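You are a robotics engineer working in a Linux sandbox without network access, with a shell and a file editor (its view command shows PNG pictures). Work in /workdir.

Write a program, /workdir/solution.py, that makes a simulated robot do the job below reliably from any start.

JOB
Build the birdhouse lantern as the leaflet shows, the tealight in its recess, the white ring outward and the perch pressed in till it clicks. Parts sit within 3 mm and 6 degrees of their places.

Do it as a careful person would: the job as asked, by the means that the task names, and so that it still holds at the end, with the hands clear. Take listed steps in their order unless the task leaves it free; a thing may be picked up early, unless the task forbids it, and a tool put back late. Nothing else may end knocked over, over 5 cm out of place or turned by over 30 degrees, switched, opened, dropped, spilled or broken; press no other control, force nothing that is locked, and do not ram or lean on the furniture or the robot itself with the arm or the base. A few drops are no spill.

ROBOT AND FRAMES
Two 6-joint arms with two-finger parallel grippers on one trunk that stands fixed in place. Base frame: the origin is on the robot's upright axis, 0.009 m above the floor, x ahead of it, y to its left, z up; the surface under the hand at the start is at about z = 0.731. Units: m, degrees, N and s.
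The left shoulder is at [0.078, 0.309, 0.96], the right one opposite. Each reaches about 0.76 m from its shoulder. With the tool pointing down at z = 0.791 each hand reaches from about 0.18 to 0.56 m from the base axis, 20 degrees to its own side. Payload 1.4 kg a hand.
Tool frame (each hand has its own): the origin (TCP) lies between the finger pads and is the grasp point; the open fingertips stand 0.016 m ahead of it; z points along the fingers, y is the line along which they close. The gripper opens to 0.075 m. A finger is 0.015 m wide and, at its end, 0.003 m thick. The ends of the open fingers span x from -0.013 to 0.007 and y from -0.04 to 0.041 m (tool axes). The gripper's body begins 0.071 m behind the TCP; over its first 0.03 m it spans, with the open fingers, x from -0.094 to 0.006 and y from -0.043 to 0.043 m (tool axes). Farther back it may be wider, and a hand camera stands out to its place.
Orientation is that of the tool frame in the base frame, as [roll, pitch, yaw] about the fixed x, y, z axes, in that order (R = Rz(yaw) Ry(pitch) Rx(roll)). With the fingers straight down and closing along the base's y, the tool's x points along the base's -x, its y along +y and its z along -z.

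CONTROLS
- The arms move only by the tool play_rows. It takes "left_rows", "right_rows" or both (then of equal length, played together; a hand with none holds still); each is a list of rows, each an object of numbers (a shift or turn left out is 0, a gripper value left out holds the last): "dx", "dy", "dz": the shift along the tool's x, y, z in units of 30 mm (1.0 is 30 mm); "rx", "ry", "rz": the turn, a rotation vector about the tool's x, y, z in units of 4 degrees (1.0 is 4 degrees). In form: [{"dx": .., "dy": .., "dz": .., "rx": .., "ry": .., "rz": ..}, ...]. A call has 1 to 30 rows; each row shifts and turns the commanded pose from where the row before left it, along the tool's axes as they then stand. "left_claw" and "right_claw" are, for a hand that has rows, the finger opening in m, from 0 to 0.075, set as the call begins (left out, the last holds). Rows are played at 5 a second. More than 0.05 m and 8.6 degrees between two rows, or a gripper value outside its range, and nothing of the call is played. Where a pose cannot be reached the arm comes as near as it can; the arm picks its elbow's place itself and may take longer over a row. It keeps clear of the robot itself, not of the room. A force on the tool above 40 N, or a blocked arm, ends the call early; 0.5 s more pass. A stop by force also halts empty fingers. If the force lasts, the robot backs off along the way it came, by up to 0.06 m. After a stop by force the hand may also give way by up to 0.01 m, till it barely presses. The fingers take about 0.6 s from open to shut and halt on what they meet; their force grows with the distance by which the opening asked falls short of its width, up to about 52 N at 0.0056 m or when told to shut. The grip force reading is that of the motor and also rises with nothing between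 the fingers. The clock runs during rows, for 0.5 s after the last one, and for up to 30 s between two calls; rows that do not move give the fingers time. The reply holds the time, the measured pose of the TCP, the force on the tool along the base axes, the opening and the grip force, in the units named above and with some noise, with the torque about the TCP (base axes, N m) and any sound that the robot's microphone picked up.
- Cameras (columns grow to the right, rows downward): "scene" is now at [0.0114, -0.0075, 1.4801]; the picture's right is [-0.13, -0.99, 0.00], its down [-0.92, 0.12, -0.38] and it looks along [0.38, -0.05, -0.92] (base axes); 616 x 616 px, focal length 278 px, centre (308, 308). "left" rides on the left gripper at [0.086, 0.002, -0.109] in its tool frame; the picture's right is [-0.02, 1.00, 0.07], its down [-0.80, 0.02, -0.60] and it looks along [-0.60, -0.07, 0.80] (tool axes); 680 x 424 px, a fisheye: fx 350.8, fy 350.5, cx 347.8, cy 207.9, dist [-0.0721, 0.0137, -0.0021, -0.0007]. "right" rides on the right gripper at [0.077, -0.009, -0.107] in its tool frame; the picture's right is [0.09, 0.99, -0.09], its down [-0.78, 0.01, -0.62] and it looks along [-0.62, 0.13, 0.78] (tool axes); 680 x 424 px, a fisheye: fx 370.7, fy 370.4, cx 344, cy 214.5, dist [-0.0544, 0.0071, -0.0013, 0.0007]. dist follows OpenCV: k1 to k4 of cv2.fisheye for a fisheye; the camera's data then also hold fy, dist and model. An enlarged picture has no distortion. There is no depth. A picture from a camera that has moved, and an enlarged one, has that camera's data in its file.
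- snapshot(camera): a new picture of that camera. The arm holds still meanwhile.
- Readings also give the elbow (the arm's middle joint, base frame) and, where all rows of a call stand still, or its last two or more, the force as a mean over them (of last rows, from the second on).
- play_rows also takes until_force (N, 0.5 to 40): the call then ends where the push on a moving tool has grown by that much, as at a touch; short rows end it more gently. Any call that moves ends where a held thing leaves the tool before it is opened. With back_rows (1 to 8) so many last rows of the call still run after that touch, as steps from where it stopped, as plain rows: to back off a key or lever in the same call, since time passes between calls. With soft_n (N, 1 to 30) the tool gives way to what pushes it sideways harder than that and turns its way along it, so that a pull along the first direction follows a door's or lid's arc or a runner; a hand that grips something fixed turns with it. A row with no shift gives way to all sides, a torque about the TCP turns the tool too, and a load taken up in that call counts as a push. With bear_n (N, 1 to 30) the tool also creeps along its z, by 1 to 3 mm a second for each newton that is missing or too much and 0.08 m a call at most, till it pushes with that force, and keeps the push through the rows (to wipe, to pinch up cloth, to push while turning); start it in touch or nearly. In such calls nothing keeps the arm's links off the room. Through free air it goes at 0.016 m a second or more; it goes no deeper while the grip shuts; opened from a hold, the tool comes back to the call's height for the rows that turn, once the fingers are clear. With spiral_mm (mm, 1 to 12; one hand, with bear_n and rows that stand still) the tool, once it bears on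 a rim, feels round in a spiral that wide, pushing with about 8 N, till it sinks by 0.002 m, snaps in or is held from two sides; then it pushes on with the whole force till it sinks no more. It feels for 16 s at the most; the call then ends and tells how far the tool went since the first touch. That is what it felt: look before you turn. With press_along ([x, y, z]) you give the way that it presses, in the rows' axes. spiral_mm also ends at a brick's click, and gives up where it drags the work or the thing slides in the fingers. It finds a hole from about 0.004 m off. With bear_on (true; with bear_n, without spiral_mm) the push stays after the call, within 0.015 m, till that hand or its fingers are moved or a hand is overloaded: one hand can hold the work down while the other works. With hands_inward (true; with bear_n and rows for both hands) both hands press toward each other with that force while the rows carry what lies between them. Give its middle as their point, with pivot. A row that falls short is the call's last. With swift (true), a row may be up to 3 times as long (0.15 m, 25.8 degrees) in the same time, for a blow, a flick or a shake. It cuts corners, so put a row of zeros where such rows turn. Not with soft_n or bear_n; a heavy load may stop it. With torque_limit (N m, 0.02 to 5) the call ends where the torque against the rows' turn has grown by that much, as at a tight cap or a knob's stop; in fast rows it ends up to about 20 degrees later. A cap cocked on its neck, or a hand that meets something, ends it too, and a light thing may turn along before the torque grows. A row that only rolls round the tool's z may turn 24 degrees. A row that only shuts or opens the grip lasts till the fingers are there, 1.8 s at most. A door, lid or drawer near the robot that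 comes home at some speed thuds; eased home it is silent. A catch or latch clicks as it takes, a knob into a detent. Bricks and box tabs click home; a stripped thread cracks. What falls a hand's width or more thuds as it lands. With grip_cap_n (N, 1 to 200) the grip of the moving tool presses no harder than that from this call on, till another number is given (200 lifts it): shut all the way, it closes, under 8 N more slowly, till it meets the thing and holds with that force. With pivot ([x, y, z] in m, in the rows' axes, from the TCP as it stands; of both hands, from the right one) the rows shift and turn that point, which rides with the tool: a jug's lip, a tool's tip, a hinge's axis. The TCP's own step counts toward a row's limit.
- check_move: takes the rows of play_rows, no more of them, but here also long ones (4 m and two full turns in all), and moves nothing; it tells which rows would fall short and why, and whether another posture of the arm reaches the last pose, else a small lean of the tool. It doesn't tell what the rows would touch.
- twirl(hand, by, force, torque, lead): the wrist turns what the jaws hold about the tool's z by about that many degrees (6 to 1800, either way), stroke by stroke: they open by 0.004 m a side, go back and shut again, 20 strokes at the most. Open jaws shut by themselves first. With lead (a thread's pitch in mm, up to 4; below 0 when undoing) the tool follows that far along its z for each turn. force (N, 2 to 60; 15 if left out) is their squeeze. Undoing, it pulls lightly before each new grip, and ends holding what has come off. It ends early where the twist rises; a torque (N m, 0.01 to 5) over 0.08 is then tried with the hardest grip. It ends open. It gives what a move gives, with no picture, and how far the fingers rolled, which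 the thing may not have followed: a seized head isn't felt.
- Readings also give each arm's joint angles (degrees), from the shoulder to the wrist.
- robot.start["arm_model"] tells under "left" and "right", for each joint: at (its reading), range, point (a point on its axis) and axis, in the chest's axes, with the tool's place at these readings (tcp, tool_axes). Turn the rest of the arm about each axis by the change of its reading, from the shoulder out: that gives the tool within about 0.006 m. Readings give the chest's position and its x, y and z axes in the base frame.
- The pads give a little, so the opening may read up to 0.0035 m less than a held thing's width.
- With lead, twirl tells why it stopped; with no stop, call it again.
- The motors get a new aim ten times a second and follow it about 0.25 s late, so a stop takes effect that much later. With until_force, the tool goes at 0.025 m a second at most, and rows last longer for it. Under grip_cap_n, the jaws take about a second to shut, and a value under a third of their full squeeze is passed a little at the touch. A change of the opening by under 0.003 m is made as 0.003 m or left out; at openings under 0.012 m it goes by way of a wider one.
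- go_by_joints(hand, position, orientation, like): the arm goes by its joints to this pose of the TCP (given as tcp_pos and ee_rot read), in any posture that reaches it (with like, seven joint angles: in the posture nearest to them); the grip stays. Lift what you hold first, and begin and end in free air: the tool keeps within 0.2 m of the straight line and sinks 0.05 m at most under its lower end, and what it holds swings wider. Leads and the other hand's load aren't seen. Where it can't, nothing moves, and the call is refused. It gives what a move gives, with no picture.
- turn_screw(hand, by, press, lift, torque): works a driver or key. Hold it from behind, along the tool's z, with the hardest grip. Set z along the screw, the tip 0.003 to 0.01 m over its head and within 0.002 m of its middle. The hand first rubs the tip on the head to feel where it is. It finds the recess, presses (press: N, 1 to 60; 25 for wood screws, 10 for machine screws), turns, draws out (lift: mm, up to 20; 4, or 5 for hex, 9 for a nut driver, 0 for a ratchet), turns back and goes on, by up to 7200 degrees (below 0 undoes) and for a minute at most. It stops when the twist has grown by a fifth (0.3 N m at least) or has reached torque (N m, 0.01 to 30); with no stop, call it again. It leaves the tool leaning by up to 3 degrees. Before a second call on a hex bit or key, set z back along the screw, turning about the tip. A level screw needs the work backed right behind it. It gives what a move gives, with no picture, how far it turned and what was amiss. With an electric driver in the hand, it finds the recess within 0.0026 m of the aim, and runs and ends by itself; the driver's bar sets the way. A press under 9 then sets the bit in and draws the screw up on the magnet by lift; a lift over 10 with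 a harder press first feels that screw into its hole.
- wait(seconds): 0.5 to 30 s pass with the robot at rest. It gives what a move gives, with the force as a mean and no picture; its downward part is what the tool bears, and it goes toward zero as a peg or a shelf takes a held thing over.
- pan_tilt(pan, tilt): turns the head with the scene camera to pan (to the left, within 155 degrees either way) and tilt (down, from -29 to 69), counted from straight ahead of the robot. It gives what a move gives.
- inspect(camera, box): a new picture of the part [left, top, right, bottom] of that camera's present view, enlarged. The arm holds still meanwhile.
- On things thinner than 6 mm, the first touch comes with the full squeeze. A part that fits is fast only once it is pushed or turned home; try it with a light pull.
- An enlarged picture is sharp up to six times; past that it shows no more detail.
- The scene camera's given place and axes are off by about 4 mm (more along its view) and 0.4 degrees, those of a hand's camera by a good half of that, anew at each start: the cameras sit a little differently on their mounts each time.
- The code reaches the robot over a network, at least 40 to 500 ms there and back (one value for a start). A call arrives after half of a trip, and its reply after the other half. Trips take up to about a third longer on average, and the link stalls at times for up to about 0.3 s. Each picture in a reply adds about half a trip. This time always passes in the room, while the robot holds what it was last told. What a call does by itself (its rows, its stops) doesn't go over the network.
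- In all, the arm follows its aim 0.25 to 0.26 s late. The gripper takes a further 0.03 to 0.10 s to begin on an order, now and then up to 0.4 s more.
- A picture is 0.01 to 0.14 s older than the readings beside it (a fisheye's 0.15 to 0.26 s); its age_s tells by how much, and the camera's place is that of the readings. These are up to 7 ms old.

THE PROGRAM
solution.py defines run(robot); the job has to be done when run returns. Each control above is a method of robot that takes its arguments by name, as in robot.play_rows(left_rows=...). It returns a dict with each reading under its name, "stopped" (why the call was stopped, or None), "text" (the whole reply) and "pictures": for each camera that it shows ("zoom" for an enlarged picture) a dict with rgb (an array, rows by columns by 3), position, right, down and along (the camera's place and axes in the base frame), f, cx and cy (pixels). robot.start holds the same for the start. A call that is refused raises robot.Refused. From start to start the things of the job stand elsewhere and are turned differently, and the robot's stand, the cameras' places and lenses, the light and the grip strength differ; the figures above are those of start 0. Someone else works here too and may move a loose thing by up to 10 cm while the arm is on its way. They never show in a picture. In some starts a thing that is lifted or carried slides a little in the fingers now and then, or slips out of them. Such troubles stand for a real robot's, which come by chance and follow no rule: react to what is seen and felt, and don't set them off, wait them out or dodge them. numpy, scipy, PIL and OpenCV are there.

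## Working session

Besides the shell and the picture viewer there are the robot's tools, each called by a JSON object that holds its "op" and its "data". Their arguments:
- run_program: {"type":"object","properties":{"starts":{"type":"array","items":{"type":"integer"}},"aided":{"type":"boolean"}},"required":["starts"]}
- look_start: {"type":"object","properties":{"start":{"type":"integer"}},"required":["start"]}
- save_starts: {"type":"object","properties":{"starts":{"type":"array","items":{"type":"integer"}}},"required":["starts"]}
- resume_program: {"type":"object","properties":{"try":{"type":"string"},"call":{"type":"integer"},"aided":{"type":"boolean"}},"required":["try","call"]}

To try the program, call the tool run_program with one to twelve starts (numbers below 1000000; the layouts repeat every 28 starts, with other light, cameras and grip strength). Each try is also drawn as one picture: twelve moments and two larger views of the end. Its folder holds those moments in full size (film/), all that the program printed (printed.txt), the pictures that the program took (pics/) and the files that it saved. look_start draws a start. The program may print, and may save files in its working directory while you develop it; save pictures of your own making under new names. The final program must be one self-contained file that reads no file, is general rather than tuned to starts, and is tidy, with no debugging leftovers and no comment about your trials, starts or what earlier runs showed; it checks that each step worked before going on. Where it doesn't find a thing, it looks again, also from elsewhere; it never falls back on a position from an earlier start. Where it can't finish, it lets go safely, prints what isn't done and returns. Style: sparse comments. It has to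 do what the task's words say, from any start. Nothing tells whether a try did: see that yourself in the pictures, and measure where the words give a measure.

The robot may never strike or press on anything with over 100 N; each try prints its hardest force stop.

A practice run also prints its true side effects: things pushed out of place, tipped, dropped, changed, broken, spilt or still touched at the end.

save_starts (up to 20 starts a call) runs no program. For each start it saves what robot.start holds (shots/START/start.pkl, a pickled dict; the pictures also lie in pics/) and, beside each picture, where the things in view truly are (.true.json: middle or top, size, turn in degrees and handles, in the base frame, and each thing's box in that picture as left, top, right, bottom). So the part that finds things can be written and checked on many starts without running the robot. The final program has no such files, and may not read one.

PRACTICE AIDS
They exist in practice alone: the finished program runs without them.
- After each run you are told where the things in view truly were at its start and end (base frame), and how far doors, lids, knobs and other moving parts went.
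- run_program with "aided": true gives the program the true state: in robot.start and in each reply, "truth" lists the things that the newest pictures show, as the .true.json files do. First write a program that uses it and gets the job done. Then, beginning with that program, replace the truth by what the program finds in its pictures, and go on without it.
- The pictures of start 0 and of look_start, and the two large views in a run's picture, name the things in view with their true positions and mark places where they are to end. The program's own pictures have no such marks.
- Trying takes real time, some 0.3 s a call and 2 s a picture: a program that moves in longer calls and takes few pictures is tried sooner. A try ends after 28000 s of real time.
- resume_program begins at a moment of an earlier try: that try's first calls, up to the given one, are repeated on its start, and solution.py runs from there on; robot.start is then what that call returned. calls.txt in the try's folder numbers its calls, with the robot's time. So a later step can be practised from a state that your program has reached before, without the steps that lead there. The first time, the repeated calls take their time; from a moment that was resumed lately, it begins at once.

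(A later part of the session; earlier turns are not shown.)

```bash
cd /workdir && cat src/f_find.py src/g_site.py
```

```text
# ---------------------------------------------------------------- finding things on the bench

# the colour by which a thing is spotted, and the width of that patch (m)
PATCHES = {"floor": ("brown", 0.12), "roof": ("red", 0.12), "bird": ("blue", 0.022), "perch": ("red", 0.015),
           "tealight": ("white", 0.034), "gable wall": ("green", 0.06), "entrance wall": ("yellow", 0.06),
           "low wall": ("teal", 0.06)}
FLAT = [(90, 0, 0), (-90, 0, 0)]
RESTS = {"floor": [(0, 0, 0)], "post rack": [(0, 0, 0)], "roof": [(0, 0, 0), *FLAT], "bird": [(0, 0, 0), *FLAT], "perch": [(0, 0, 0)],
         "tealight": [(0, 0, 0)], "post": [(0, 0, 0), *FLAT, (0, 90, 0), (0, -90, 0)], "low wall": FLAT[:1],
         "gable wall": FLAT[:1], "entrance wall": FLAT}
HALF_TURN = np.diag([-1.0, -1, 1, 1])
FINE = (2, 1.2, 0.7, 0.4)
FOUND = 0.48


def overhead(views, f=700):
    """Joins pictures of the scene camera into one that looks straight down."""
    right = unit(views[0].T[:3, 0] * (1, 1, 0))
    R, size = np.column_stack([right, np.cross(-Z, right), -Z]), (int(1.8 * f), int(1.25 * f))
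    centre, rgb = (size[0] / 2, size[1] + 0.12 * f), np.zeros((*size[::-1], 3), np.uint8)

    def lens(focal, middle):
        return np.array([[focal, 0, middle[0]], [0, focal, middle[1]], [0, 0, 1]])

    for view in views:
        H = lens(f, centre) @ R.T @ view.T[:3, :3] @ np.linalg.inv(lens(view.f[0], view.centre))
        cv2.warpPerspective(view.rgb, H, size, rgb, borderMode=cv2.BORDER_TRANSPARENT)
    return View(rgb, pose(views[0].origin, R), f, centre)


def likeness(tracks):
    """How well fitted tracks agree with their pictures in edges and in colour, from 0 to 1."""
    tracks = [t for t in tracks if len(t.edges)]
    total = sum(t.extent for t in tracks)
    return sum(t.support * (0.4 + 0.6 * t.paint()) * t.extent for t in tracks) / (total + 0.005)


def best_first(scored):
    return sorted(scored, key=lambda entry: -entry[0])


def print_marks(view, leaflet):
    """How much a leaflet's face looks like paper with a bold title, from 0 to 1."""
    def face(across, up):
        return sample(view.rgb, view.project(leaflet.place(grid(across, up, [0]) @ LEAFLET_FACE / 1000))[None])[0]

    paper = np.median(face(range(-200, 200, 20), range(20, 300, 20)), 0)
    rim = np.mean(norm(face(range(-200, 200, 10), (14, 150, 286)) / paper - 1) < 0.25)
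    title = face(range(-200, 0, 2), (298, 303, 308)).reshape(5, -1, 3)
    ink = np.median((title.max(-1) < 0.72 * paper.max()).mean(1))
    return min(ink / 0.25, (1 - ink) / 0.2, 1) * min(rim / 0.7, 1) * (paper.min() > 0.68 * paper.max())


def find_leaflets(view, level):
    found, leaflets = [], []
    for u, v, swing in grid(np.linspace(0.06, 0.94, 9), np.linspace(0.3, 0.55, 4), (-45, -15, 15, 45)):
        foot = view.on_level(view.size * (u, v), level)
        part = Part("leaflet", upright(foot, np.arctan2(foot[1], foot[0]) + (swing - 90) * DEG))
        found.append((search(view, [part], part, part.doubt([40, 40, 20, 0, 0, 7]), (), 60), part))
    found = [(search(view, [p], p, p.doubt([12, 12, 20, 0, 0, 3]), (), 130) * print_marks(view, p), p)
             for _, p in best_first(found)[:60]]
    for score, part in best_first(found):
        part.rescale((view.origin[2] - level) / (view.origin[2] - part.origin[2]), view.origin)
        apart = all(norm(part.middle - p.middle) > 0.42 for p in leaflets) and norm(part.origin[:2]) > 0.5
        if score > 0.26 and apart and view.sees(part.middle):
            leaflets.append(part)
            part.score = score
    return leaflets


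def resting(kind, scale):
    """The poses in which a part can lie on the bench, the usual one first."""
    R = turn(np.array(RESTS[kind]) * DEG)
    ends = SHAPES[kind].edges[:, 0] + np.array([1, -1])[:, None, None] * SHAPES[kind].edges[:, 1]
    return pose(-(ends.reshape(-1, 3) @ R[:, 2].T).min(0)[:, None] * Z * scale, R)


def shows_ring(view, wall):
    """Whether the wall's front face, as it is placed, shows white round the entrance."""
    band = wall.place(np.c_[ring(36, (0, 72))[1:12], np.full(11, 2.5)] @ SIDEWAYS / 1000)
    colours = sample(view.rgb, view.project(band)[None])[0]
    return np.median(colours.min(1) / (colours.max(1) + 1.0)) > 0.55


class Survey:
    """Pictures of the bench from the scene camera, in which things are found."""

    def __init__(self, wide, tiles, level, blockers):
        self.wide, self.tiles, self.level, self.blockers = wide, tiles, level, list(blockers)
        self.map = overhead([wide, *tiles])

    def refine(self, part, sigmas, others=(), spreads=FINE):
        tracks = [Track(tile, part, [part, *others, *self.blockers]) for tile in self.tiles]
        fit(tracks, {part: part.doubt(sigmas, None if part.parent else pose(part.middle))}, spreads)
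        return likeness(tracks)

    def seeds(self, part, near):
        """Shifts that would put the part on each patch of its colour, and their spread (mm)."""
        if part.kind in PATCHES:
            (colour, width), chart = PATCHES[part.kind], chart_of(self.map, 0.5)
            uv = 2 * chart.patches(colour, width * chart.view.f[0] / (self.map.origin[2] - self.level))
            mark, spread = part.place(part.shape.edges[part.shape.colours == colour, 0].mean(0)), 6 + 150 * width
            count = 120 if colour == "white" else 14
        else:
            uv = grid(*(np.arange(60, n, 120) for n in self.map.size))
            mark, spread, count = part.middle, 25, len(uv)
        spots = self.map.on_level(uv, mark[2])
        good = np.min([norm((spots - arm_base(hand))[:, :2]) for hand in HANDS], 0) < 0.8
        if near is not None:
            good &= norm((spots - near)[:, :2]) < 0.22
        for blocker in self.blockers:
            good &= ~blocker.hides(spots + Z * 0.015, self.map.origin)
        return spots[good][:count] - mark, spread

    def find(self, kind, scale, rests=(np.eye(4),), near=None, rise=0):
        """Matches for a thing of that kind in one of these resting poses, each with its likeness, the best first."""
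        found, distinct = [], []
        for rest, yaw in itertools.product(rests, range(0, SYMMETRY.get(kind, 360), 30)):
            model = Part(kind, upright(Z * self.level, yaw * DEG) @ rest, scale)
            shifts, spread = self.seeds(model, near)
            for shift in shifts:
                part = model.at(shifted(model.T, shift))
                doubt = part.doubt([spread, spread, rise, 0, 0, 7], pose(part.middle))
                found.append((search(self.map, [part], part, doubt, [part], 70), part))
        for _, part in best_first(found):
            if len(distinct) < 8 and all(norm(part.corners - p.corners).max() > 0.006 for p in distinct):
                distinct.append(part)
        return best_first((self.refine(part, [3, 3, rise, 0, 0, 4]) * self.openness(part), part) for part in distinct)

    def openness(self, part):
        """A factor that is below 1 for a match that would be mostly hidden."""
        shown, whole = (Track(self.map, part, [part, *blockers]).extent for blockers in (self.blockers, ()))
        return min(1.5 * shown / (whole + 0.001), 1)

    def follow(self, group):
        """Looks for a thing and what rides on it where it was, then up to a hand's length away."""
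        root, home, blockers = group[0], group[0].seat, [*group, *self.blockers]
        for spread, swing in ((3, 2), (40, 10)):
            search(self.map, group, root, root.doubt([spread, spread, 0, 0, 0, swing], pose(root.middle)), blockers, 90)
            tracks = [Track(tile, part, blockers) for tile in self.tiles for part in group]
            fit(tracks, {root: root.doubt([3, 3, 0, 0, 0, 3], pose(root.middle))}, FINE)
            if likeness(tracks) > FOUND:
                return True
            root.seat = home
        return False

    def best_of(self, options, sigmas, others=()):
        return best_first((self.refine(part, sigmas, others), part) for part in options)[0]

    def post_rack(self, scale):
        """The rack and its posts, each turned as its grooves show."""
        found = []
        for (_, match), yaw in itertools.product(self.find("post rack", scale), (0, np.pi)):
            rack = match.at(match.T @ upright(0 * Z, yaw))
            posts = [Part("post", spot(x, y, 16, 0, scale), scale, rack) for x, y in RACK_SOCKETS]
            found.append((np.mean([self.refine(post, [1, 1, 0, 0, 0, 4], [rack, *posts]) for post in posts]), rack, posts))
        score, rack, posts = best_first(found)[0]
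        for post in posts:
            others = [rack, *(p for p in posts if p is not post)]
            turns = [post.at(post.T @ upright(0 * Z, k * np.pi / 2)) for k in range(4)]
            post.put(self.best_of(turns, [0.3, 0.3, 0.5, 0, 0, 2], others)[1].T)
        return score, [rack, *posts]

    def wall_rack(self, scale):
        """The rack and its walls, the entrance wall turned as its white ring shows."""
        found = []
        for (_, gable), (x, y) in itertools.product(self.find("gable wall", scale, [pose(Z * 0.005)])[:2], RACK_SLOTS):
            rack = Part("wall rack", gable.T @ inverse(spot(x, y, 5, 0, scale)), scale)
            order = (("gable wall", x, y), ("entrance wall", -x, y), ("low wall", x, -y), ("low wall", -x, -y))
            parts = [rack] + [Part(kind, spot(a, b, 5, 0, scale), scale, rack) for kind, a, b in order]
            found.append((search(self.map, parts, rack, rack.doubt([8, 8, 0, 0, 0, 4], gable.T), parts, 130), parts))
        parts = best_first(found)[0][1]
        self.refine(parts[0], [3, 3, 0, 0, 0, 2], parts)
        for wall in parts[1:]:
            search(self.map, [wall], wall, wall.doubt([4, 0.3, 0, 3, 0, 0.5]), parts)
        score = np.mean([self.refine(wall, [2, 0.4, 0, 2, 0, 0.7], parts) for wall in parts[1:]])
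        if parts[2].local(self.map.origin)[1] > 0:
            parts[2].seat = parts[2].seat @ HALF_TURN
        if not shows_ring(self.map, parts[2]):
            parts[2].seat = parts[2].seat @ HALF_TURN
        return score, parts

    def kit(self):
        """All of the kit, the floor first."""
        eye = self.map.origin
        score, floor = self.find("floor", 1.0, rise=35)[0]
        floor.rescale((eye[2] - self.level) / (eye[2] - floor.origin[2]), eye)
        parts, scores = [floor], {"floor": score}
        for kind in ("roof", "wall rack", "post rack", "bird", "perch", "tealight"):
            if kind.endswith("rack"):
                scores[kind], group = self.wall_rack(floor.scale) if kind == "wall rack" else self.post_rack(floor.scale)
            else:
                scores[kind], *group = self.find(kind, floor.scale, resting(kind, floor.scale)[:1])[0]
            parts += group
            self.blockers += group
        self.scores = scores
        return parts


# ---------------------------------------------------------------- keeping track of the bench

WALLS = ("low wall", "gable wall", "entrance wall")
SEEN = 0.42


def leeway(part, factor=1.0):
    """How far a part may have strayed since it was last seen, as a covariance."""
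    if isinstance(part.parent, Arm):
        return part.doubt([factor, 0.4, factor, 0.5 * factor ** 0.5, 1.2 * factor, 0.5 * factor ** 0.5], part.parent.T)
    if part.parent is None:
        return part.doubt(np.array([1, 1, 0, 0, 0, 0.08 / norm(part.shape.high - part.shape.low)]) * factor, pose(part.middle))
    sigmas = {"post": (0.3, 0.3, 0.05, 0.25, 0.25, 2), "tealight": (0.5, 0.5, 0.1, 0.1, 0.1, 0),
              "bird": (0.3, 0.3, 0.2, 1, 1, 2), "perch": (0.3, 0.2, 0.2, 2, 1, 1), "roof": (1, 1, 0.4, 0.3, 0.7, 0.7)}
    return part.doubt(np.array(sigmas.get(part.kind, (0.8, 0.3, 0.1, 0.7, 0.1, 0.4))) * factor)


class Site:
    """The robot and what it knows of the bench."""

    def __init__(self, robot):
        self.robot, self.head = robot, View.of(robot.start["pictures"]["scene"])
        self.errors = Errors(self.head.origin)
        self.arms = tuple(Arm(hand, robot, self.errors) for hand in HANDS)
        self.arms[0].other, self.arms[1].other = self.arms[::-1]
        self.level, self.scale = 0.74, 1.0
        self.parts, self.plate, self.leaflets = [], Part("plate", np.eye(4)), []

    @property
    def things(self):
        return [*self.parts, *self.leaflets, self.plate]

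    def all_of(self, kind):
        return [part for part in self.parts if part.kind == kind]

    def riders(self, body):
        return [part for part in self.parts if body in part.chain]

    def rescale(self, factor):
        eye = self.head.origin
        for part in self.parts + self.leaflets:
            if isinstance(part.parent, Arm):
                part.put(shifted(part.T, (part.origin - part.parent.lens.origin) * (factor - 1)))
                part.scale *= factor
            else:
                part.rescale(factor, eye)
        self.level, self.scale = eye[2] + (self.level - eye[2]) * factor, self.scale * factor

    def enlarge(self, arm, box):
        """An enlarged picture from the arm's camera, or with no arm from the scene camera."""
        picture = self.robot.inspect(camera=arm.hand if arm else "scene", box=[int(v) for v in box])["pictures"]["zoom"]
        return arm.mounted(picture) if arm else View.of(picture)

    def picture(self, arm, points):
        lens = arm.lens if arm else self.head
        uv = np.clip(lens.project(points), 0, lens.size)
        half = np.clip(np.ptp(uv, axis=0).max() / 2 + (36 if arm else 7), lens.size[0] / 12, lens.size[1] / 2)
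        middle = np.clip((uv.min(0) + uv.max(0)) / 2, half, lens.size - half)
        return self.enlarge(arm, np.r_[middle - half, middle + half])

    def calibrate(self, arm):
        """Finds how the hand's camera truly sits, from its view of the fingers."""
        tracks = []
        for opening in (0.02, WIDE_OPEN):
            arm.grip(opening)
            view = self.picture(arm, apply(arm.T, grid([0], (-0.05, 0.05), (-0.01, 0.02))))
            view = View(np.uint8(np.sqrt(view.rgb * 255.0)), view.seat, view.f, view.centre, None, view.parent)
            tracks += [Track(view, part, [part]) for part in hand_parts(arm.opening, arm)[:2]]
        fit(tracks, {arm.mount: arm.mount.doubt([2, 2, 3, 0.25, 0.25, 0.25], arm.lens.T)}, (2, 2, 1.5, 1, 0.6, 0.3, 0.2))

    def tracks(self, view, parts):
        blockers = [*self.things, *self.arms]
        return [t for part in parts if len((t := Track(view, part, blockers)).edges)]

    def look(self, parts, arms, scene=True, unsure=()):
        """Fits the parts and the arms' poses to new pictures. Gives each part's likeness, if it is in sight.

        The parts in unsure are searched for some millimetres around; the others show where the cameras are.
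        """
        views = []
        for arm in [None] * scene + list(arms):
            tracks = self.tracks(arm.lens if arm else self.head, parts)
            if sum(t.extent for t in tracks) > (0.02 if arm else 0.07):
                views.append(self.picture(arm, np.concatenate([t.part.place(t.edges[:, 0]) for t in tracks])))
        return self.study(views, parts, unsure)

    def study(self, views, parts, unsure):
        for part in parts:
            if part.home is not None:
                part.seat = nudged(part.home, gap(part.home, part.seat) / 2)
        before = self.errors.expect(self.arms)
        doubts = {self.arms: before} | {part: leeway(part, 3 if part in unsure else 1) for part in parts}
        focus = pose(np.mean([part.middle for part in parts], 0))
        doubts |= {view: view.doubt([0.2, 0.2, 2, 0.3, 0.3, 0], focus) for view in views if not view.parent}
        homes = {body: body.seat for body in (*self.arms, *parts, *views)}
        views = [view for view in views if self.register(view, parts, unsure, doubts, homes)]
        for part in unsure:
            self.recover(part, views, doubts[part])
        tracks = [t for view in views for t in self.tracks(view, parts)]
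        self.errors.learn(self.arms, before, fit(tracks, doubts, (1.2, 0.7, 0.4, 0.3), homes)[:12, :12])
        likenesses = {part: max(likeness([t]) for t in own) for part in parts
                      if (own := [t for t in tracks if t.part is part and t.extent > 0.02])}
        self.rescale(self.errors.take_scale())
        for arm in self.arms:
            arm.reckon()
        return likenesses

    def register(self, view, parts, unsure, doubts, homes):
        """Lines a picture up with the parts that stand still in it. Tells whether it can be used."""
        arm = view.chain[-1] if view.parent else None
        outside = [p for p in parts if arm not in p.chain and (arm or not isinstance(p.parent, Arm))]
        anchors = [p for p in outside if p not in unsure] or outside
        if not anchors:
            return True
        body = arm or anchors[0].chain[-1]
        doubt = body.doubt([2, 2, 0, 0, 0, 1], pose(anchors[0].middle))
        if arm:
            k = 6 * self.arms.index(arm)
            doubt = doubt + doubts[self.arms][k:k + 6, k:k + 6]
        for factor in (1, 4):
            search(view, anchors, body, doubt * factor, [*self.things, *self.arms])
            tracks = self.tracks(view, anchors)
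            fit(tracks, {body: doubt * factor}, (2, 1.2, 0.7), homes)
            if likeness(tracks) > SEEN:
                return True
            body.seat = homes[body]
        return False

    def recover(self, part, views, doubt):
        """Searches each picture for the part and keeps the pose that suits them all best."""
        home, trials = part.seat, []
        for view in (None, *views):
            part.seat = home
            if view:
                search(view, [part], part, doubt, [*self.things, *self.arms])
            tracks = [t for v in views for t in self.tracks(v, [part])]
            fit(tracks, {part: doubt}, (1.5, 0.9, 0.5), {part: home})
            trials.append((likeness(tracks), part.seat))
            if all(track.support > 0.87 for track in tracks):
                break
        part.seat = best_first(trials)[0][1]

    def survey(self):
        """New pictures of the whole bench."""
        wide = View.of(self.robot.snapshot(camera="scene")["pictures"]["scene"])
        corners = wide.centre + grid((-0.6, -0.21, 0.18), (-0.4, -0.01)) * wide.f
        tiles = [self.enlarge(None, np.r_[corner, corner + 0.42 * wide.f]) for corner in corners]
        return Survey(wide, tiles, self.level, [*self.leaflets, self.plate, *self.arms])

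    def refind(self):
        """Checks where everything is and searches the bench for what has gone from its place."""
        survey = self.survey()
        for root in [part for part in self.parts if not part.parent and not part.lost]:
            group = sorted(self.riders(root), key=lambda part: len(part.chain))
            if survey.follow(group):
                survey.blockers += group
            else:
                root.lose()
        for part in [part for part in self.parts if part.lost]:
            matches = survey.find(part.kind, part.scale, resting(part.kind, part.scale), part.origin)
            if part.source:
                matches.append((survey.refine(part.source, [2, 1, 0.5, 2, 1, 2]), part.source))
            for score, match in best_first(matches)[:1]:
                print('   refound', part.kind, score, match.origin, lean_of(match.T) / DEG)
                if score > FOUND:
                    part.parent, part.seat, part.lost = match.parent, match.seat, False
```

```bash
cd /workdir && cat src/h_plan.py
```

```text
# ---------------------------------------------------------------- grasps, reach and routes

def around(a, b, step):
    return [a * np.cos(t) + b * np.sin(t) for t in np.arange(0, 360, step) * DEG]


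# closing axes, and for each point of contact: x, y, z, width, how far the fingertips pass it (mm), and a cost
GABLE_HOLDS = ((Y, -Y), [(0, 0, 106, 4, 10, 0), (0, 0, 12, 4, 10, 0.5)]
               + [(side * x, 0, z, 4, 9, cost) for side in (1, -1)
                  for x, z, cost in ((16, 98, 0.3), (31, 91, 0.8), (32, 60, 0.5), (32, 20, 0.7))])
HOLDS = {
    "tealight": (around(X, Y, 15), [(0, 0, 12, 38, 5, 0), (0, 0, 15, 38, 5, 0.4)]),
    "post": (around(X, Y, 90), [(0, 0, 70, 20, 10, 0), (0, 0, 56, 20, 10, 0.2), (0, 0, 38, 20, 10, 0.5), (0, 0, 12, 20, 10, 0.5)]),
    "low wall": ((Y, -Y), [(0, 0, 70, 4, 9, 0), (0, 0, 11, 4, 10, 0.5)]
                 + [(side * x, 0, z, 4, 8, cost) for side in (1, -1)
                    for x, z, cost in ((14, 72, 0.3), (25, 72, 0.8), (26, 40, 0.5), (25, 12, 0.7))]),
    "gable wall": GABLE_HOLDS,
    "entrance wall": GABLE_HOLDS,
    "perch": (around(Y, Z, 30), [(-32, 0, 0, 15, 4.5, 0.3), (-32, 0, 0, 15, 2.5, 1), (-32, 0, 0, 15, 8, 0), (-9, 0, 0, 15, 4, 2)]),
    "roof": ((X, -X), [(0, y, 67, 16, 8, abs(y) / 35) for y in (0, 22, -22, 44, -44)]),
    "bird": ((Y, -Y), [(3, 0, 29, 12, 8, 0), (11, 0, 40, 12, 7, 0.5), (-17, 0, 29, 12, 7, 0.8)]),
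}
SPARE, STANDOFF, HOVER = 0.016, 0.045, 0.022
# how deep each part goes into its place (mm), and how far it may slide home by itself (m)
DEPTHS = {"tealight": 5.5, "post": 11, "low wall": 80, "gable wall": 80, "entrance wall": 80, "perch": 7, "roof": 14, "bird": 10}
SLIDES = {"low wall": (0, 0.01, 0.02, 0.03), "gable wall": (0, 0.01, 0.02, 0.03), "entrance wall": (0, 0.01, 0.02, 0.03),
          "tealight": (0, 0.003)}


class Grasps:
    """The ways to hold a part: tool poses in its frame, with their points of contact, widths and costs."""

    def __init__(self, part):
        axes, points = HOLDS[part.kind]
        lengthwise = X if part.kind == "perch" else -Z
        turns = np.array([np.column_stack([np.cross(y, lengthwise), y, lengthwise]) for y in axes])
        turns = (turns[:, None] @ turn(np.arange(0, 360, 10)[:, None] * DEG * Y)).reshape(-1, 3, 3)
        points, turns = np.repeat(points, len(turns), 0), np.tile(turns, (len(points), 1, 1))
        contacts, widths = points[:, :3] * part.scale / 1000, points[:, 3] * part.scale / 1000
        T = pose(contacts + turns[..., 2] * (points[:, 4:5] / 1000 - FINGERTIP) + turns[..., 0] * 0.002, turns)
        middles, radii = hand_balls(widths.max() + SPARE)
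        free = (part.at(np.eye(4)).distance(apply(T, middles)) - radii).min(1) > 0.003
        self.T, self.contacts, self.widths, self.costs = T[free], contacts[free], widths[free], points[free, 5]
        self.opening = widths.max() + SPARE
        if isinstance(part.parent, Arm):
            self.T[-1] = inverse(part.seat)
            self.contacts[-1] = apply(self.T[-1], Z * 0.008)

    def clashes(self, first, second):
        """The cost of two hands on the part at once, for each pair of these grasps."""
        across = inverse(self.T[first])[:, None] @ self.T[second]
        apart = norm(self.contacts[first][:, None] - self.contacts[second])
        cost = np.where((across[..., 2, 2] < 0.3) & (apart > 0.018), 0.0, np.inf)
        (middles, radii), hand = hand_balls(self.opening), hand_parts(self.opening)
        for T in (across, inverse(across)):
            k = np.isfinite(cost)
            gaps = np.min([part.distance(apply(T[k], middles), 0.06) for part in hand], 0) - radii
            cost[k] += shortfall(gaps.min(1), 0.004, 0.016)
        return cost

    def chains(self, first, last, changes, limit):
        """Promising sequences of grasps with their costs, given the costs of starting and of ending with each."""
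        if not changes:
            return [((first + last).min(), [(first + last).argmin()])]
        if first.min() + last.min() >= limit:
            return []
        a, b = (np.argsort(c)[:min(np.isfinite(c).sum(), 60 // changes ** 2)] for c in (first, last + self.costs))
        if changes == 1:
            stages, cost = (a, b), first[a, None] + self.clashes(a, b)
        else:
            m = np.arange(0, len(self.T), 2)
            stages = (a, m, b)
            cost = (first[a, None] + self.clashes(a, m) + self.costs[m])[..., None] + self.clashes(m, b)
        cost = cost + (last + self.costs)[b]
        order = np.argsort(cost, axis=None)[np.arange(30) ** 2 // 3 % cost.size]
        return [(cost.flat[k], [stage[i] for stage, i in zip(stages, np.unravel_index(k, cost.shape))]) for k in order[1:]]


def backed(T, distance):
    """The tool drawn back from T along its fingers and upward."""
    return shifted(T, unit(Z - 1.5 * T[..., :3, 2]) * distance)


def shortfall(value, least, enough):
    """A cost that rises from 0 to 1 as the value falls from enough to least, and is endless below that."""
    return np.where(value < least, np.inf, np.clip((enough - value) / (enough - least), 0, 1) ** 2)


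def posture_cost(hand, T):
    return 1.5 * shortfall(joint_room(hand, T), 3 * DEG, 18 * DEG)


def way_out(seat):
    return -seat.T[:3, 0] if seat.kind == "perch" else Z


def drawn_out(seat, distance):
    """The pose of a part that is this far short of its seat."""
    return shifted(seat.T, way_out(seat) * distance)


def depth_of(part):
    return DEPTHS[part.kind] * part.scale / 1000


def entry_of(seat):
    """The point where a part passes into its place."""
    return drawn_out(seat, depth_of(seat) + 0.005)[:3, 3]


def tool_for(part, seat, distance):
    """The pose of the tool that holds the part this far short of its seat."""
    return drawn_out(seat, distance) @ inverse(part.seat)


def skewed(T, centre, angle):
    return pose(centre, turn(Z * angle)) @ shifted(T, -centre)


@dataclasses.dataclass
class Plan:
    """How a part gets to its seat: the arm that picks it up, the grasps in turn, and where it changes hands."""

    cost: float
    part: Part = None
    grasps: Grasps = None
    arm: Arm = None
    holds: tuple = ()
    meetings: tuple = ()
    skew: float = 0.0
    seat: Part = None
    slide: float = 0.0


class Planner:
    def __init__(self, site):
        self.site = site

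    def gaps(self, arm, T, opening, things):
        """The free space around each ball of the arm with its tool at T, and the balls' radii."""
        (middles, radii), (limbs, girths) = hand_balls(opening), limb_balls(arm.hand, T)
        points, radii = np.concatenate([apply(T, middles), limbs[:, 3:]], 1), np.r_[radii, girths[3:]]
        return self.distance(points, things) - radii, radii

    def distance(self, points, things):
        found = points[..., 2] - self.site.level
        for thing in things:
            found = np.minimum(found, thing.distance(points))
        return found

    def cost(self, arm, stations, opening, things):
        """The cost of each way of taking the tool through the stations: endless if out of reach or blocked."""
        cost = np.max([posture_cost(arm.hand, T) for T in stations], 0)
        crowding = np.zeros(len(cost))
        for T in stations:
            k = np.flatnonzero(np.isfinite(cost + crowding))
            if len(k):
                gaps, radii = self.gaps(arm, T[k], opening, things)
                crowding[k] = np.maximum(crowding[k], 0.7 * shortfall(gaps[:, radii < 0.001].min(1), 0.0003, 0.004)
                                         + 2.5 * shortfall(gaps[:, radii > 0.001].min(1), 0.004, 0.03))
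        return cost + crowding

    def picks(self, arm, part, grasps):
        """For each grasp, the cost of picking the part up with it, and the skew that brings it into reach."""
        costs, skews = np.full(len(grasps.T), np.inf), np.zeros(len(grasps.T))
        if isinstance(part.parent, Arm):
            costs[-1] = 0 if part.parent is arm else np.inf
            return costs, skews
        for skew in sorted(range(-35, 36, 5), key=abs) if part.kind != "tealight" else [0]:
            extra = abs(skew) / 4
            k = np.flatnonzero((costs > extra) & (extra < costs.min() + 4))
            T = skewed(part.T @ grasps.T[k], apply(part.T, grasps.contacts[k]), skew * DEG)
            cost = extra + grasps.costs[k] + self.cost(arm, [T, backed(T, 0.02), backed(T, STANDOFF), shifted(T, Z * 0.025)],
                                                       grasps.opening + abs(skew) * 0.001, self.site.things)
            better = cost < costs[k]
            costs[k[better]], skews[k[better]] = cost[better], skew * DEG
        return costs, skews

    def places(self, arm, seats, grasps, things):
        """For each grasp, the cost of putting the part in the best of the seats, that seat, and how far it slides."""
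        ways = list(itertools.product(seats, SLIDES.get(seats[0].kind, (0,))))
        costs = np.full((len(ways), len(grasps.T)), np.inf)
        for cost, (seat, slide) in zip(costs, ways):
            k = np.flatnonzero(costs.min(0) > 60 * slide + 0.3)
            T, above = (drawn_out(seat, d) @ grasps.T[k] for d in (slide, depth_of(seat) + HOVER))
            sight = unit(seat.origin - apply(T, arm.lens.seat[:3, 3]))
            cost[k] = (self.cost(arm, [T, above, backed(T, 0.035)], grasps.opening - 0.004, things) + 60 * slide
                       + shortfall(norm(sight[:, :2]), -0.1, 0.35) + 0.6 * (1 + T[:, 2, 2]))
        if seats[0].kind == "perch":
            costs += self.backing(arm.other, seats[0], things)[0]
        return costs.min(0), [ways[k] for k in costs.argmin(0)]

    def backing(self, arm, seat, things):
        """The cost and the pose of setting the shut fingers against the house right behind the perch."""
        way = way_out(seat)
        heading, dip, roll = grid(range(-75, 76, 15), range(5, 81, 15), range(0, 360, 30)).T * DEG
        R = Rotation.from_euler("ZYZ", np.c_[heading + np.arctan2(way[1], way[0]), np.pi / 2 + dip, roll]).as_matrix()
        tips = apply(pose(R=R), hand_balls(0)[0][:8])
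        T = pose(seat.place((0.088, 0, 0)) - tips[np.arange(len(R)), (tips @ way).argmax(1)], R)
        cost = self.cost(arm, [shifted(T, -way * d) for d in (0.004, HOVER)], 0, things) + 0.7 * (1 - R[:, :, 2] @ way)
        return cost.min(), T[cost.argmin()]

    @functools.cache
    def meeting_poses(self, hand):
        side = SIDE[hand]
        x, y, z, heading, dip, roll = grid((0.32, 0.4), (0,), (0.96, 1.03), np.arange(20, 140, 20) * DEG * -side,
                                           np.arange(-20, 61, 20) * DEG, np.arange(0, 360, 30) * DEG).T
        T = pose(np.c_[x, y, z], Rotation.from_euler("ZYZ", np.c_[heading, np.pi / 2 + dip, roll]).as_matrix())
        return T[(posture_cost(hand, T) < 0.5) & (apply(T, -WRIST_TO_TCP)[:, 1] * side > 0.07)]

    def handover(self, giver, grasps, first, second):
        """The cost of handing the part from one grasp to the other, and the giving tool's pose for it."""
        taker, across = giver.other, inverse(grasps.T[first]) @ grasps.T[second]
        T = self.meeting_poses(giver.hand)
        cost = posture_cost(giver.hand, T) + posture_cost(taker.hand, T @ across)
        cost[apply(T @ across, -WRIST_TO_TCP)[:, 1] * SIDE[taker.hand] < 0.07] = np.inf
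        T = T[np.argsort(cost)[:min(12, np.isfinite(cost).sum())]]
        things = [thing for thing in self.site.things if not isinstance(thing.parent, Arm)]
        cost = sum(self.cost(arm, [tool, tool @ pose(-Z * STANDOFF)], grasps.opening, things)
                   for arm, tool in ((giver, T), (taker, T @ across)))
        return (cost.min(), T[cost.argmin()]) if len(T) else (np.inf, None)

    def plan(self, part, grasps, picks, places, limit=np.inf):
        """The cheapest way to the seat, with the part changing hands twice at the most."""
        best = Plan(limit)
        for changes, arm in itertools.product(range(3), self.site.arms):
            (first, skews), (last, ways) = picks[arm], places[arm.other if changes == 1 else arm]
            for cost, holds in grasps.chains(first + 3.5 * changes, last, changes, best.cost):
                if cost > best.cost - 0.2:
                    break
                meetings = [self.handover(giver, grasps, *pair) for giver, pair in zip((arm, arm.other), zip(holds, holds[1:]))]
                cost += sum(extra for extra, _ in meetings)
                if cost < best.cost:
                    best = Plan(cost, part, grasps, arm, holds, [T for _, T in meetings], skews[holds[0]], *ways[holds[-1]])
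        return best

    def plans(self, parts, seat_groups):
        """A table of plans for taking each of these like parts to each group of seats."""
        grasps, arms = Grasps(parts[0]), self.site.arms
        things = [thing for thing in self.site.things if [thing] != parts]
        picks = [{arm: self.picks(arm, part, grasps) for arm in arms} for part in parts]
        places = [{arm: self.places(arm, seats, grasps, things) for arm in arms} for seats in seat_groups]
        return [[self.plan(part, grasps, pick, place) for place in places] for part, pick in zip(parts, picks)]

    def route(self, arm, T):
        """Commanded poses that take the tool to T clear of everything."""
        start, goal = (joints_of(arm.hand, read)[0] for read in (arm.aim, arm.setting(T)))

        def raised(q):
            """The posture itself, and others with the hand higher or nearer."""
            tool = tool_at(arm.hand, q)
            inward = unit((arm_base(arm.hand) - tool[:3, 3]) * (1, 1, 0))
            poses = shifted(tool, np.array([Z * 0.05, Z * 0.11, Z * 0.06 + inward * 0.08, Z * 0.14 + inward * 0.14]))
            lifted = q - np.outer((15, 35), (0, 1, 0, 0, 0, 0)) * DEG
            return [q, *joints_of(arm.hand, poses[joint_room(arm.hand, poses) > 0])[0], *lifted]

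        ways = [np.array([start, a, b, goal]) for a, b in itertools.product(raised(start), raised(goal))]
        ways += [np.array([start, a, (a + b) / 2 - np.array([0, 30, 0, 0, 0, 0]) * DEG, b, goal]) for _, a, b, _ in ways]
        ways.sort(key=lambda way: norm(np.diff(way, axis=0) * (1, 1, 1, 0.5, 0.5, 0.2)).sum())
        trials = []
        for way in ways:
            path = joint_path(arm.hand, way)
            trials.append((self.safety(arm, path, T), path))
            if trials[-1][0] > 0:
                break
        safety, path = best_first(trials)[0]
        if safety < -0.02:
            raise Trouble(f"no clear way for the {arm.hand} hand")
        return path[1:]

    def safety(self, arm, path, end):
        """By how much the path keeps more than the wanted distance, which is less near its ends."""
        dense = np.concatenate([nudged(path[:-1], gap(path[:-1], path[1:]) * t)[:, None] for t in (0, 0.5)], 1)
        dense = np.concatenate([dense.reshape(-1, 4, 4), path[-1:]])
        T = nudged(dense, np.linspace(gap(path[0], arm.T), gap(path[-1], end), len(dense)))
        things = [thing for thing in self.site.things if thing is not arm.load] + [arm.other]
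        gaps = self.gaps(arm, T, arm.opening, things)[0].min(1)
        if arm.load:
            points = apply(T @ arm.load.seat, arm.load.shape.points * arm.load.scale)
            gaps = np.minimum(gaps, self.distance(points, things).min(1))
        travelled = np.r_[0, np.cumsum(norm(gap(T[:-1], T[1:]) * np.repeat([1, 0.06], 3)))]
        wanted = np.minimum(0.7 * gaps[0] + 0.15 * travelled, 0.7 * gaps[-1] + 0.15 * (travelled[-1] - travelled))
        wanted = np.minimum(wanted - 0.003, 0.03)
        return (gaps - wanted).min() - 0.02 * (gaps < np.minimum(wanted, 0.003)).any()

    def lookout(self, arm, focus, stations):
        """A pose out of the other arm's way from which the arm's camera sees the focus."""
        side, eye = SIDE[arm.hand], self.site.head.origin
        swing, out, up, veer, roll = grid(np.arange(0, 81, 16) * DEG * side, (0.17, 0.24, 0.32), (-0.04, 0.02, 0.09),
                                          (-0.5, 0, 0.5), np.arange(0, 360, 30) * DEG).T
        points = arm_base(arm.hand) + np.c_[out * np.cos(swing), out * np.sin(swing), up]
        z = unit(focus - points)
        y = unit(np.cross(Z, z))
        R = np.stack([np.cross(y, z), y, z], -1) @ turn(roll[:, None] * Z) @ turn(veer[:, None] * X + 0.35 * Y)
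        T = np.concatenate([[arm.T], pose(points, R)])
        cost = posture_cost(arm.hand, T) + 2 * norm(T[:, :3, 3] - focus) + np.r_[-0.4, abs(veer)]
        sight = unit(apply(inverse(T), focus) - arm.lens.seat[:3, 3])
        cost += 5 * ((sight[:, 0] < -0.5) | (sight[:, 0] > -0.12) | (sight[:, 2] < 0.75))
        T, cost = T[np.isfinite(cost)], cost[np.isfinite(cost)]
        lenses = apply(T, arm.lens.seat[:3, 3])
        cost += np.any([part.hides(focus + 0 * lenses, lenses) for part in self.site.parts], 0)
        middles, radii = hand_balls(WIDE_OPEN)
        limbs, girths = limb_balls(arm.hand, T)
        points, radii = np.concatenate([apply(T, middles[::4]), limbs[:, 4:]], 1), np.r_[radii[::4], girths[4:]]
        others = np.concatenate([apply(stations, middles[::6]), limb_balls(arm.other.hand, stations)[0][:, 7:]], 1)
        cost += 4 * shortfall((KDTree(others.reshape(-1, 3)).query(points)[0] - radii).min(1), 0.06, 0.16)
        cost += 3 * shortfall((self.distance(points, self.site.things) - radii).min(1), 0.02, 0.045)
        for ray in unit(np.r_[stations[:, :3, 3], [focus]] - eye):
            cost += 0.6 * shortfall((norm(np.cross(points - eye, ray)) - radii).min(1) + 0.05, 0, 0.12)
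        if not np.isfinite(cost.min()):
            raise Trouble(f"no free place for the {arm.hand} hand")
        return T[cost.argmin()]


def joint_path(hand, postures):
    """Tool poses along straight lines between the postures, no farther apart than a row may be."""
    path = [tool_at(hand, postures[:1])]
    for a, b in zip(postures, postures[1:]):
        poses = tool_at(hand, np.linspace(a, b, 13))
        steps = gap(poses[:-1], poses[1:]) * 12
        count = int(np.ceil(max(norm(steps[:, :3]).max() / 0.04, norm(steps[:, 3:]).max() / (7.5 * DEG)) - 1e-6))
        if count:
            path.append(tool_at(hand, np.linspace(a, b, count + 1)[1:]))
    return np.concatenate(path + [tool_at(hand, postures[-1:])])
```

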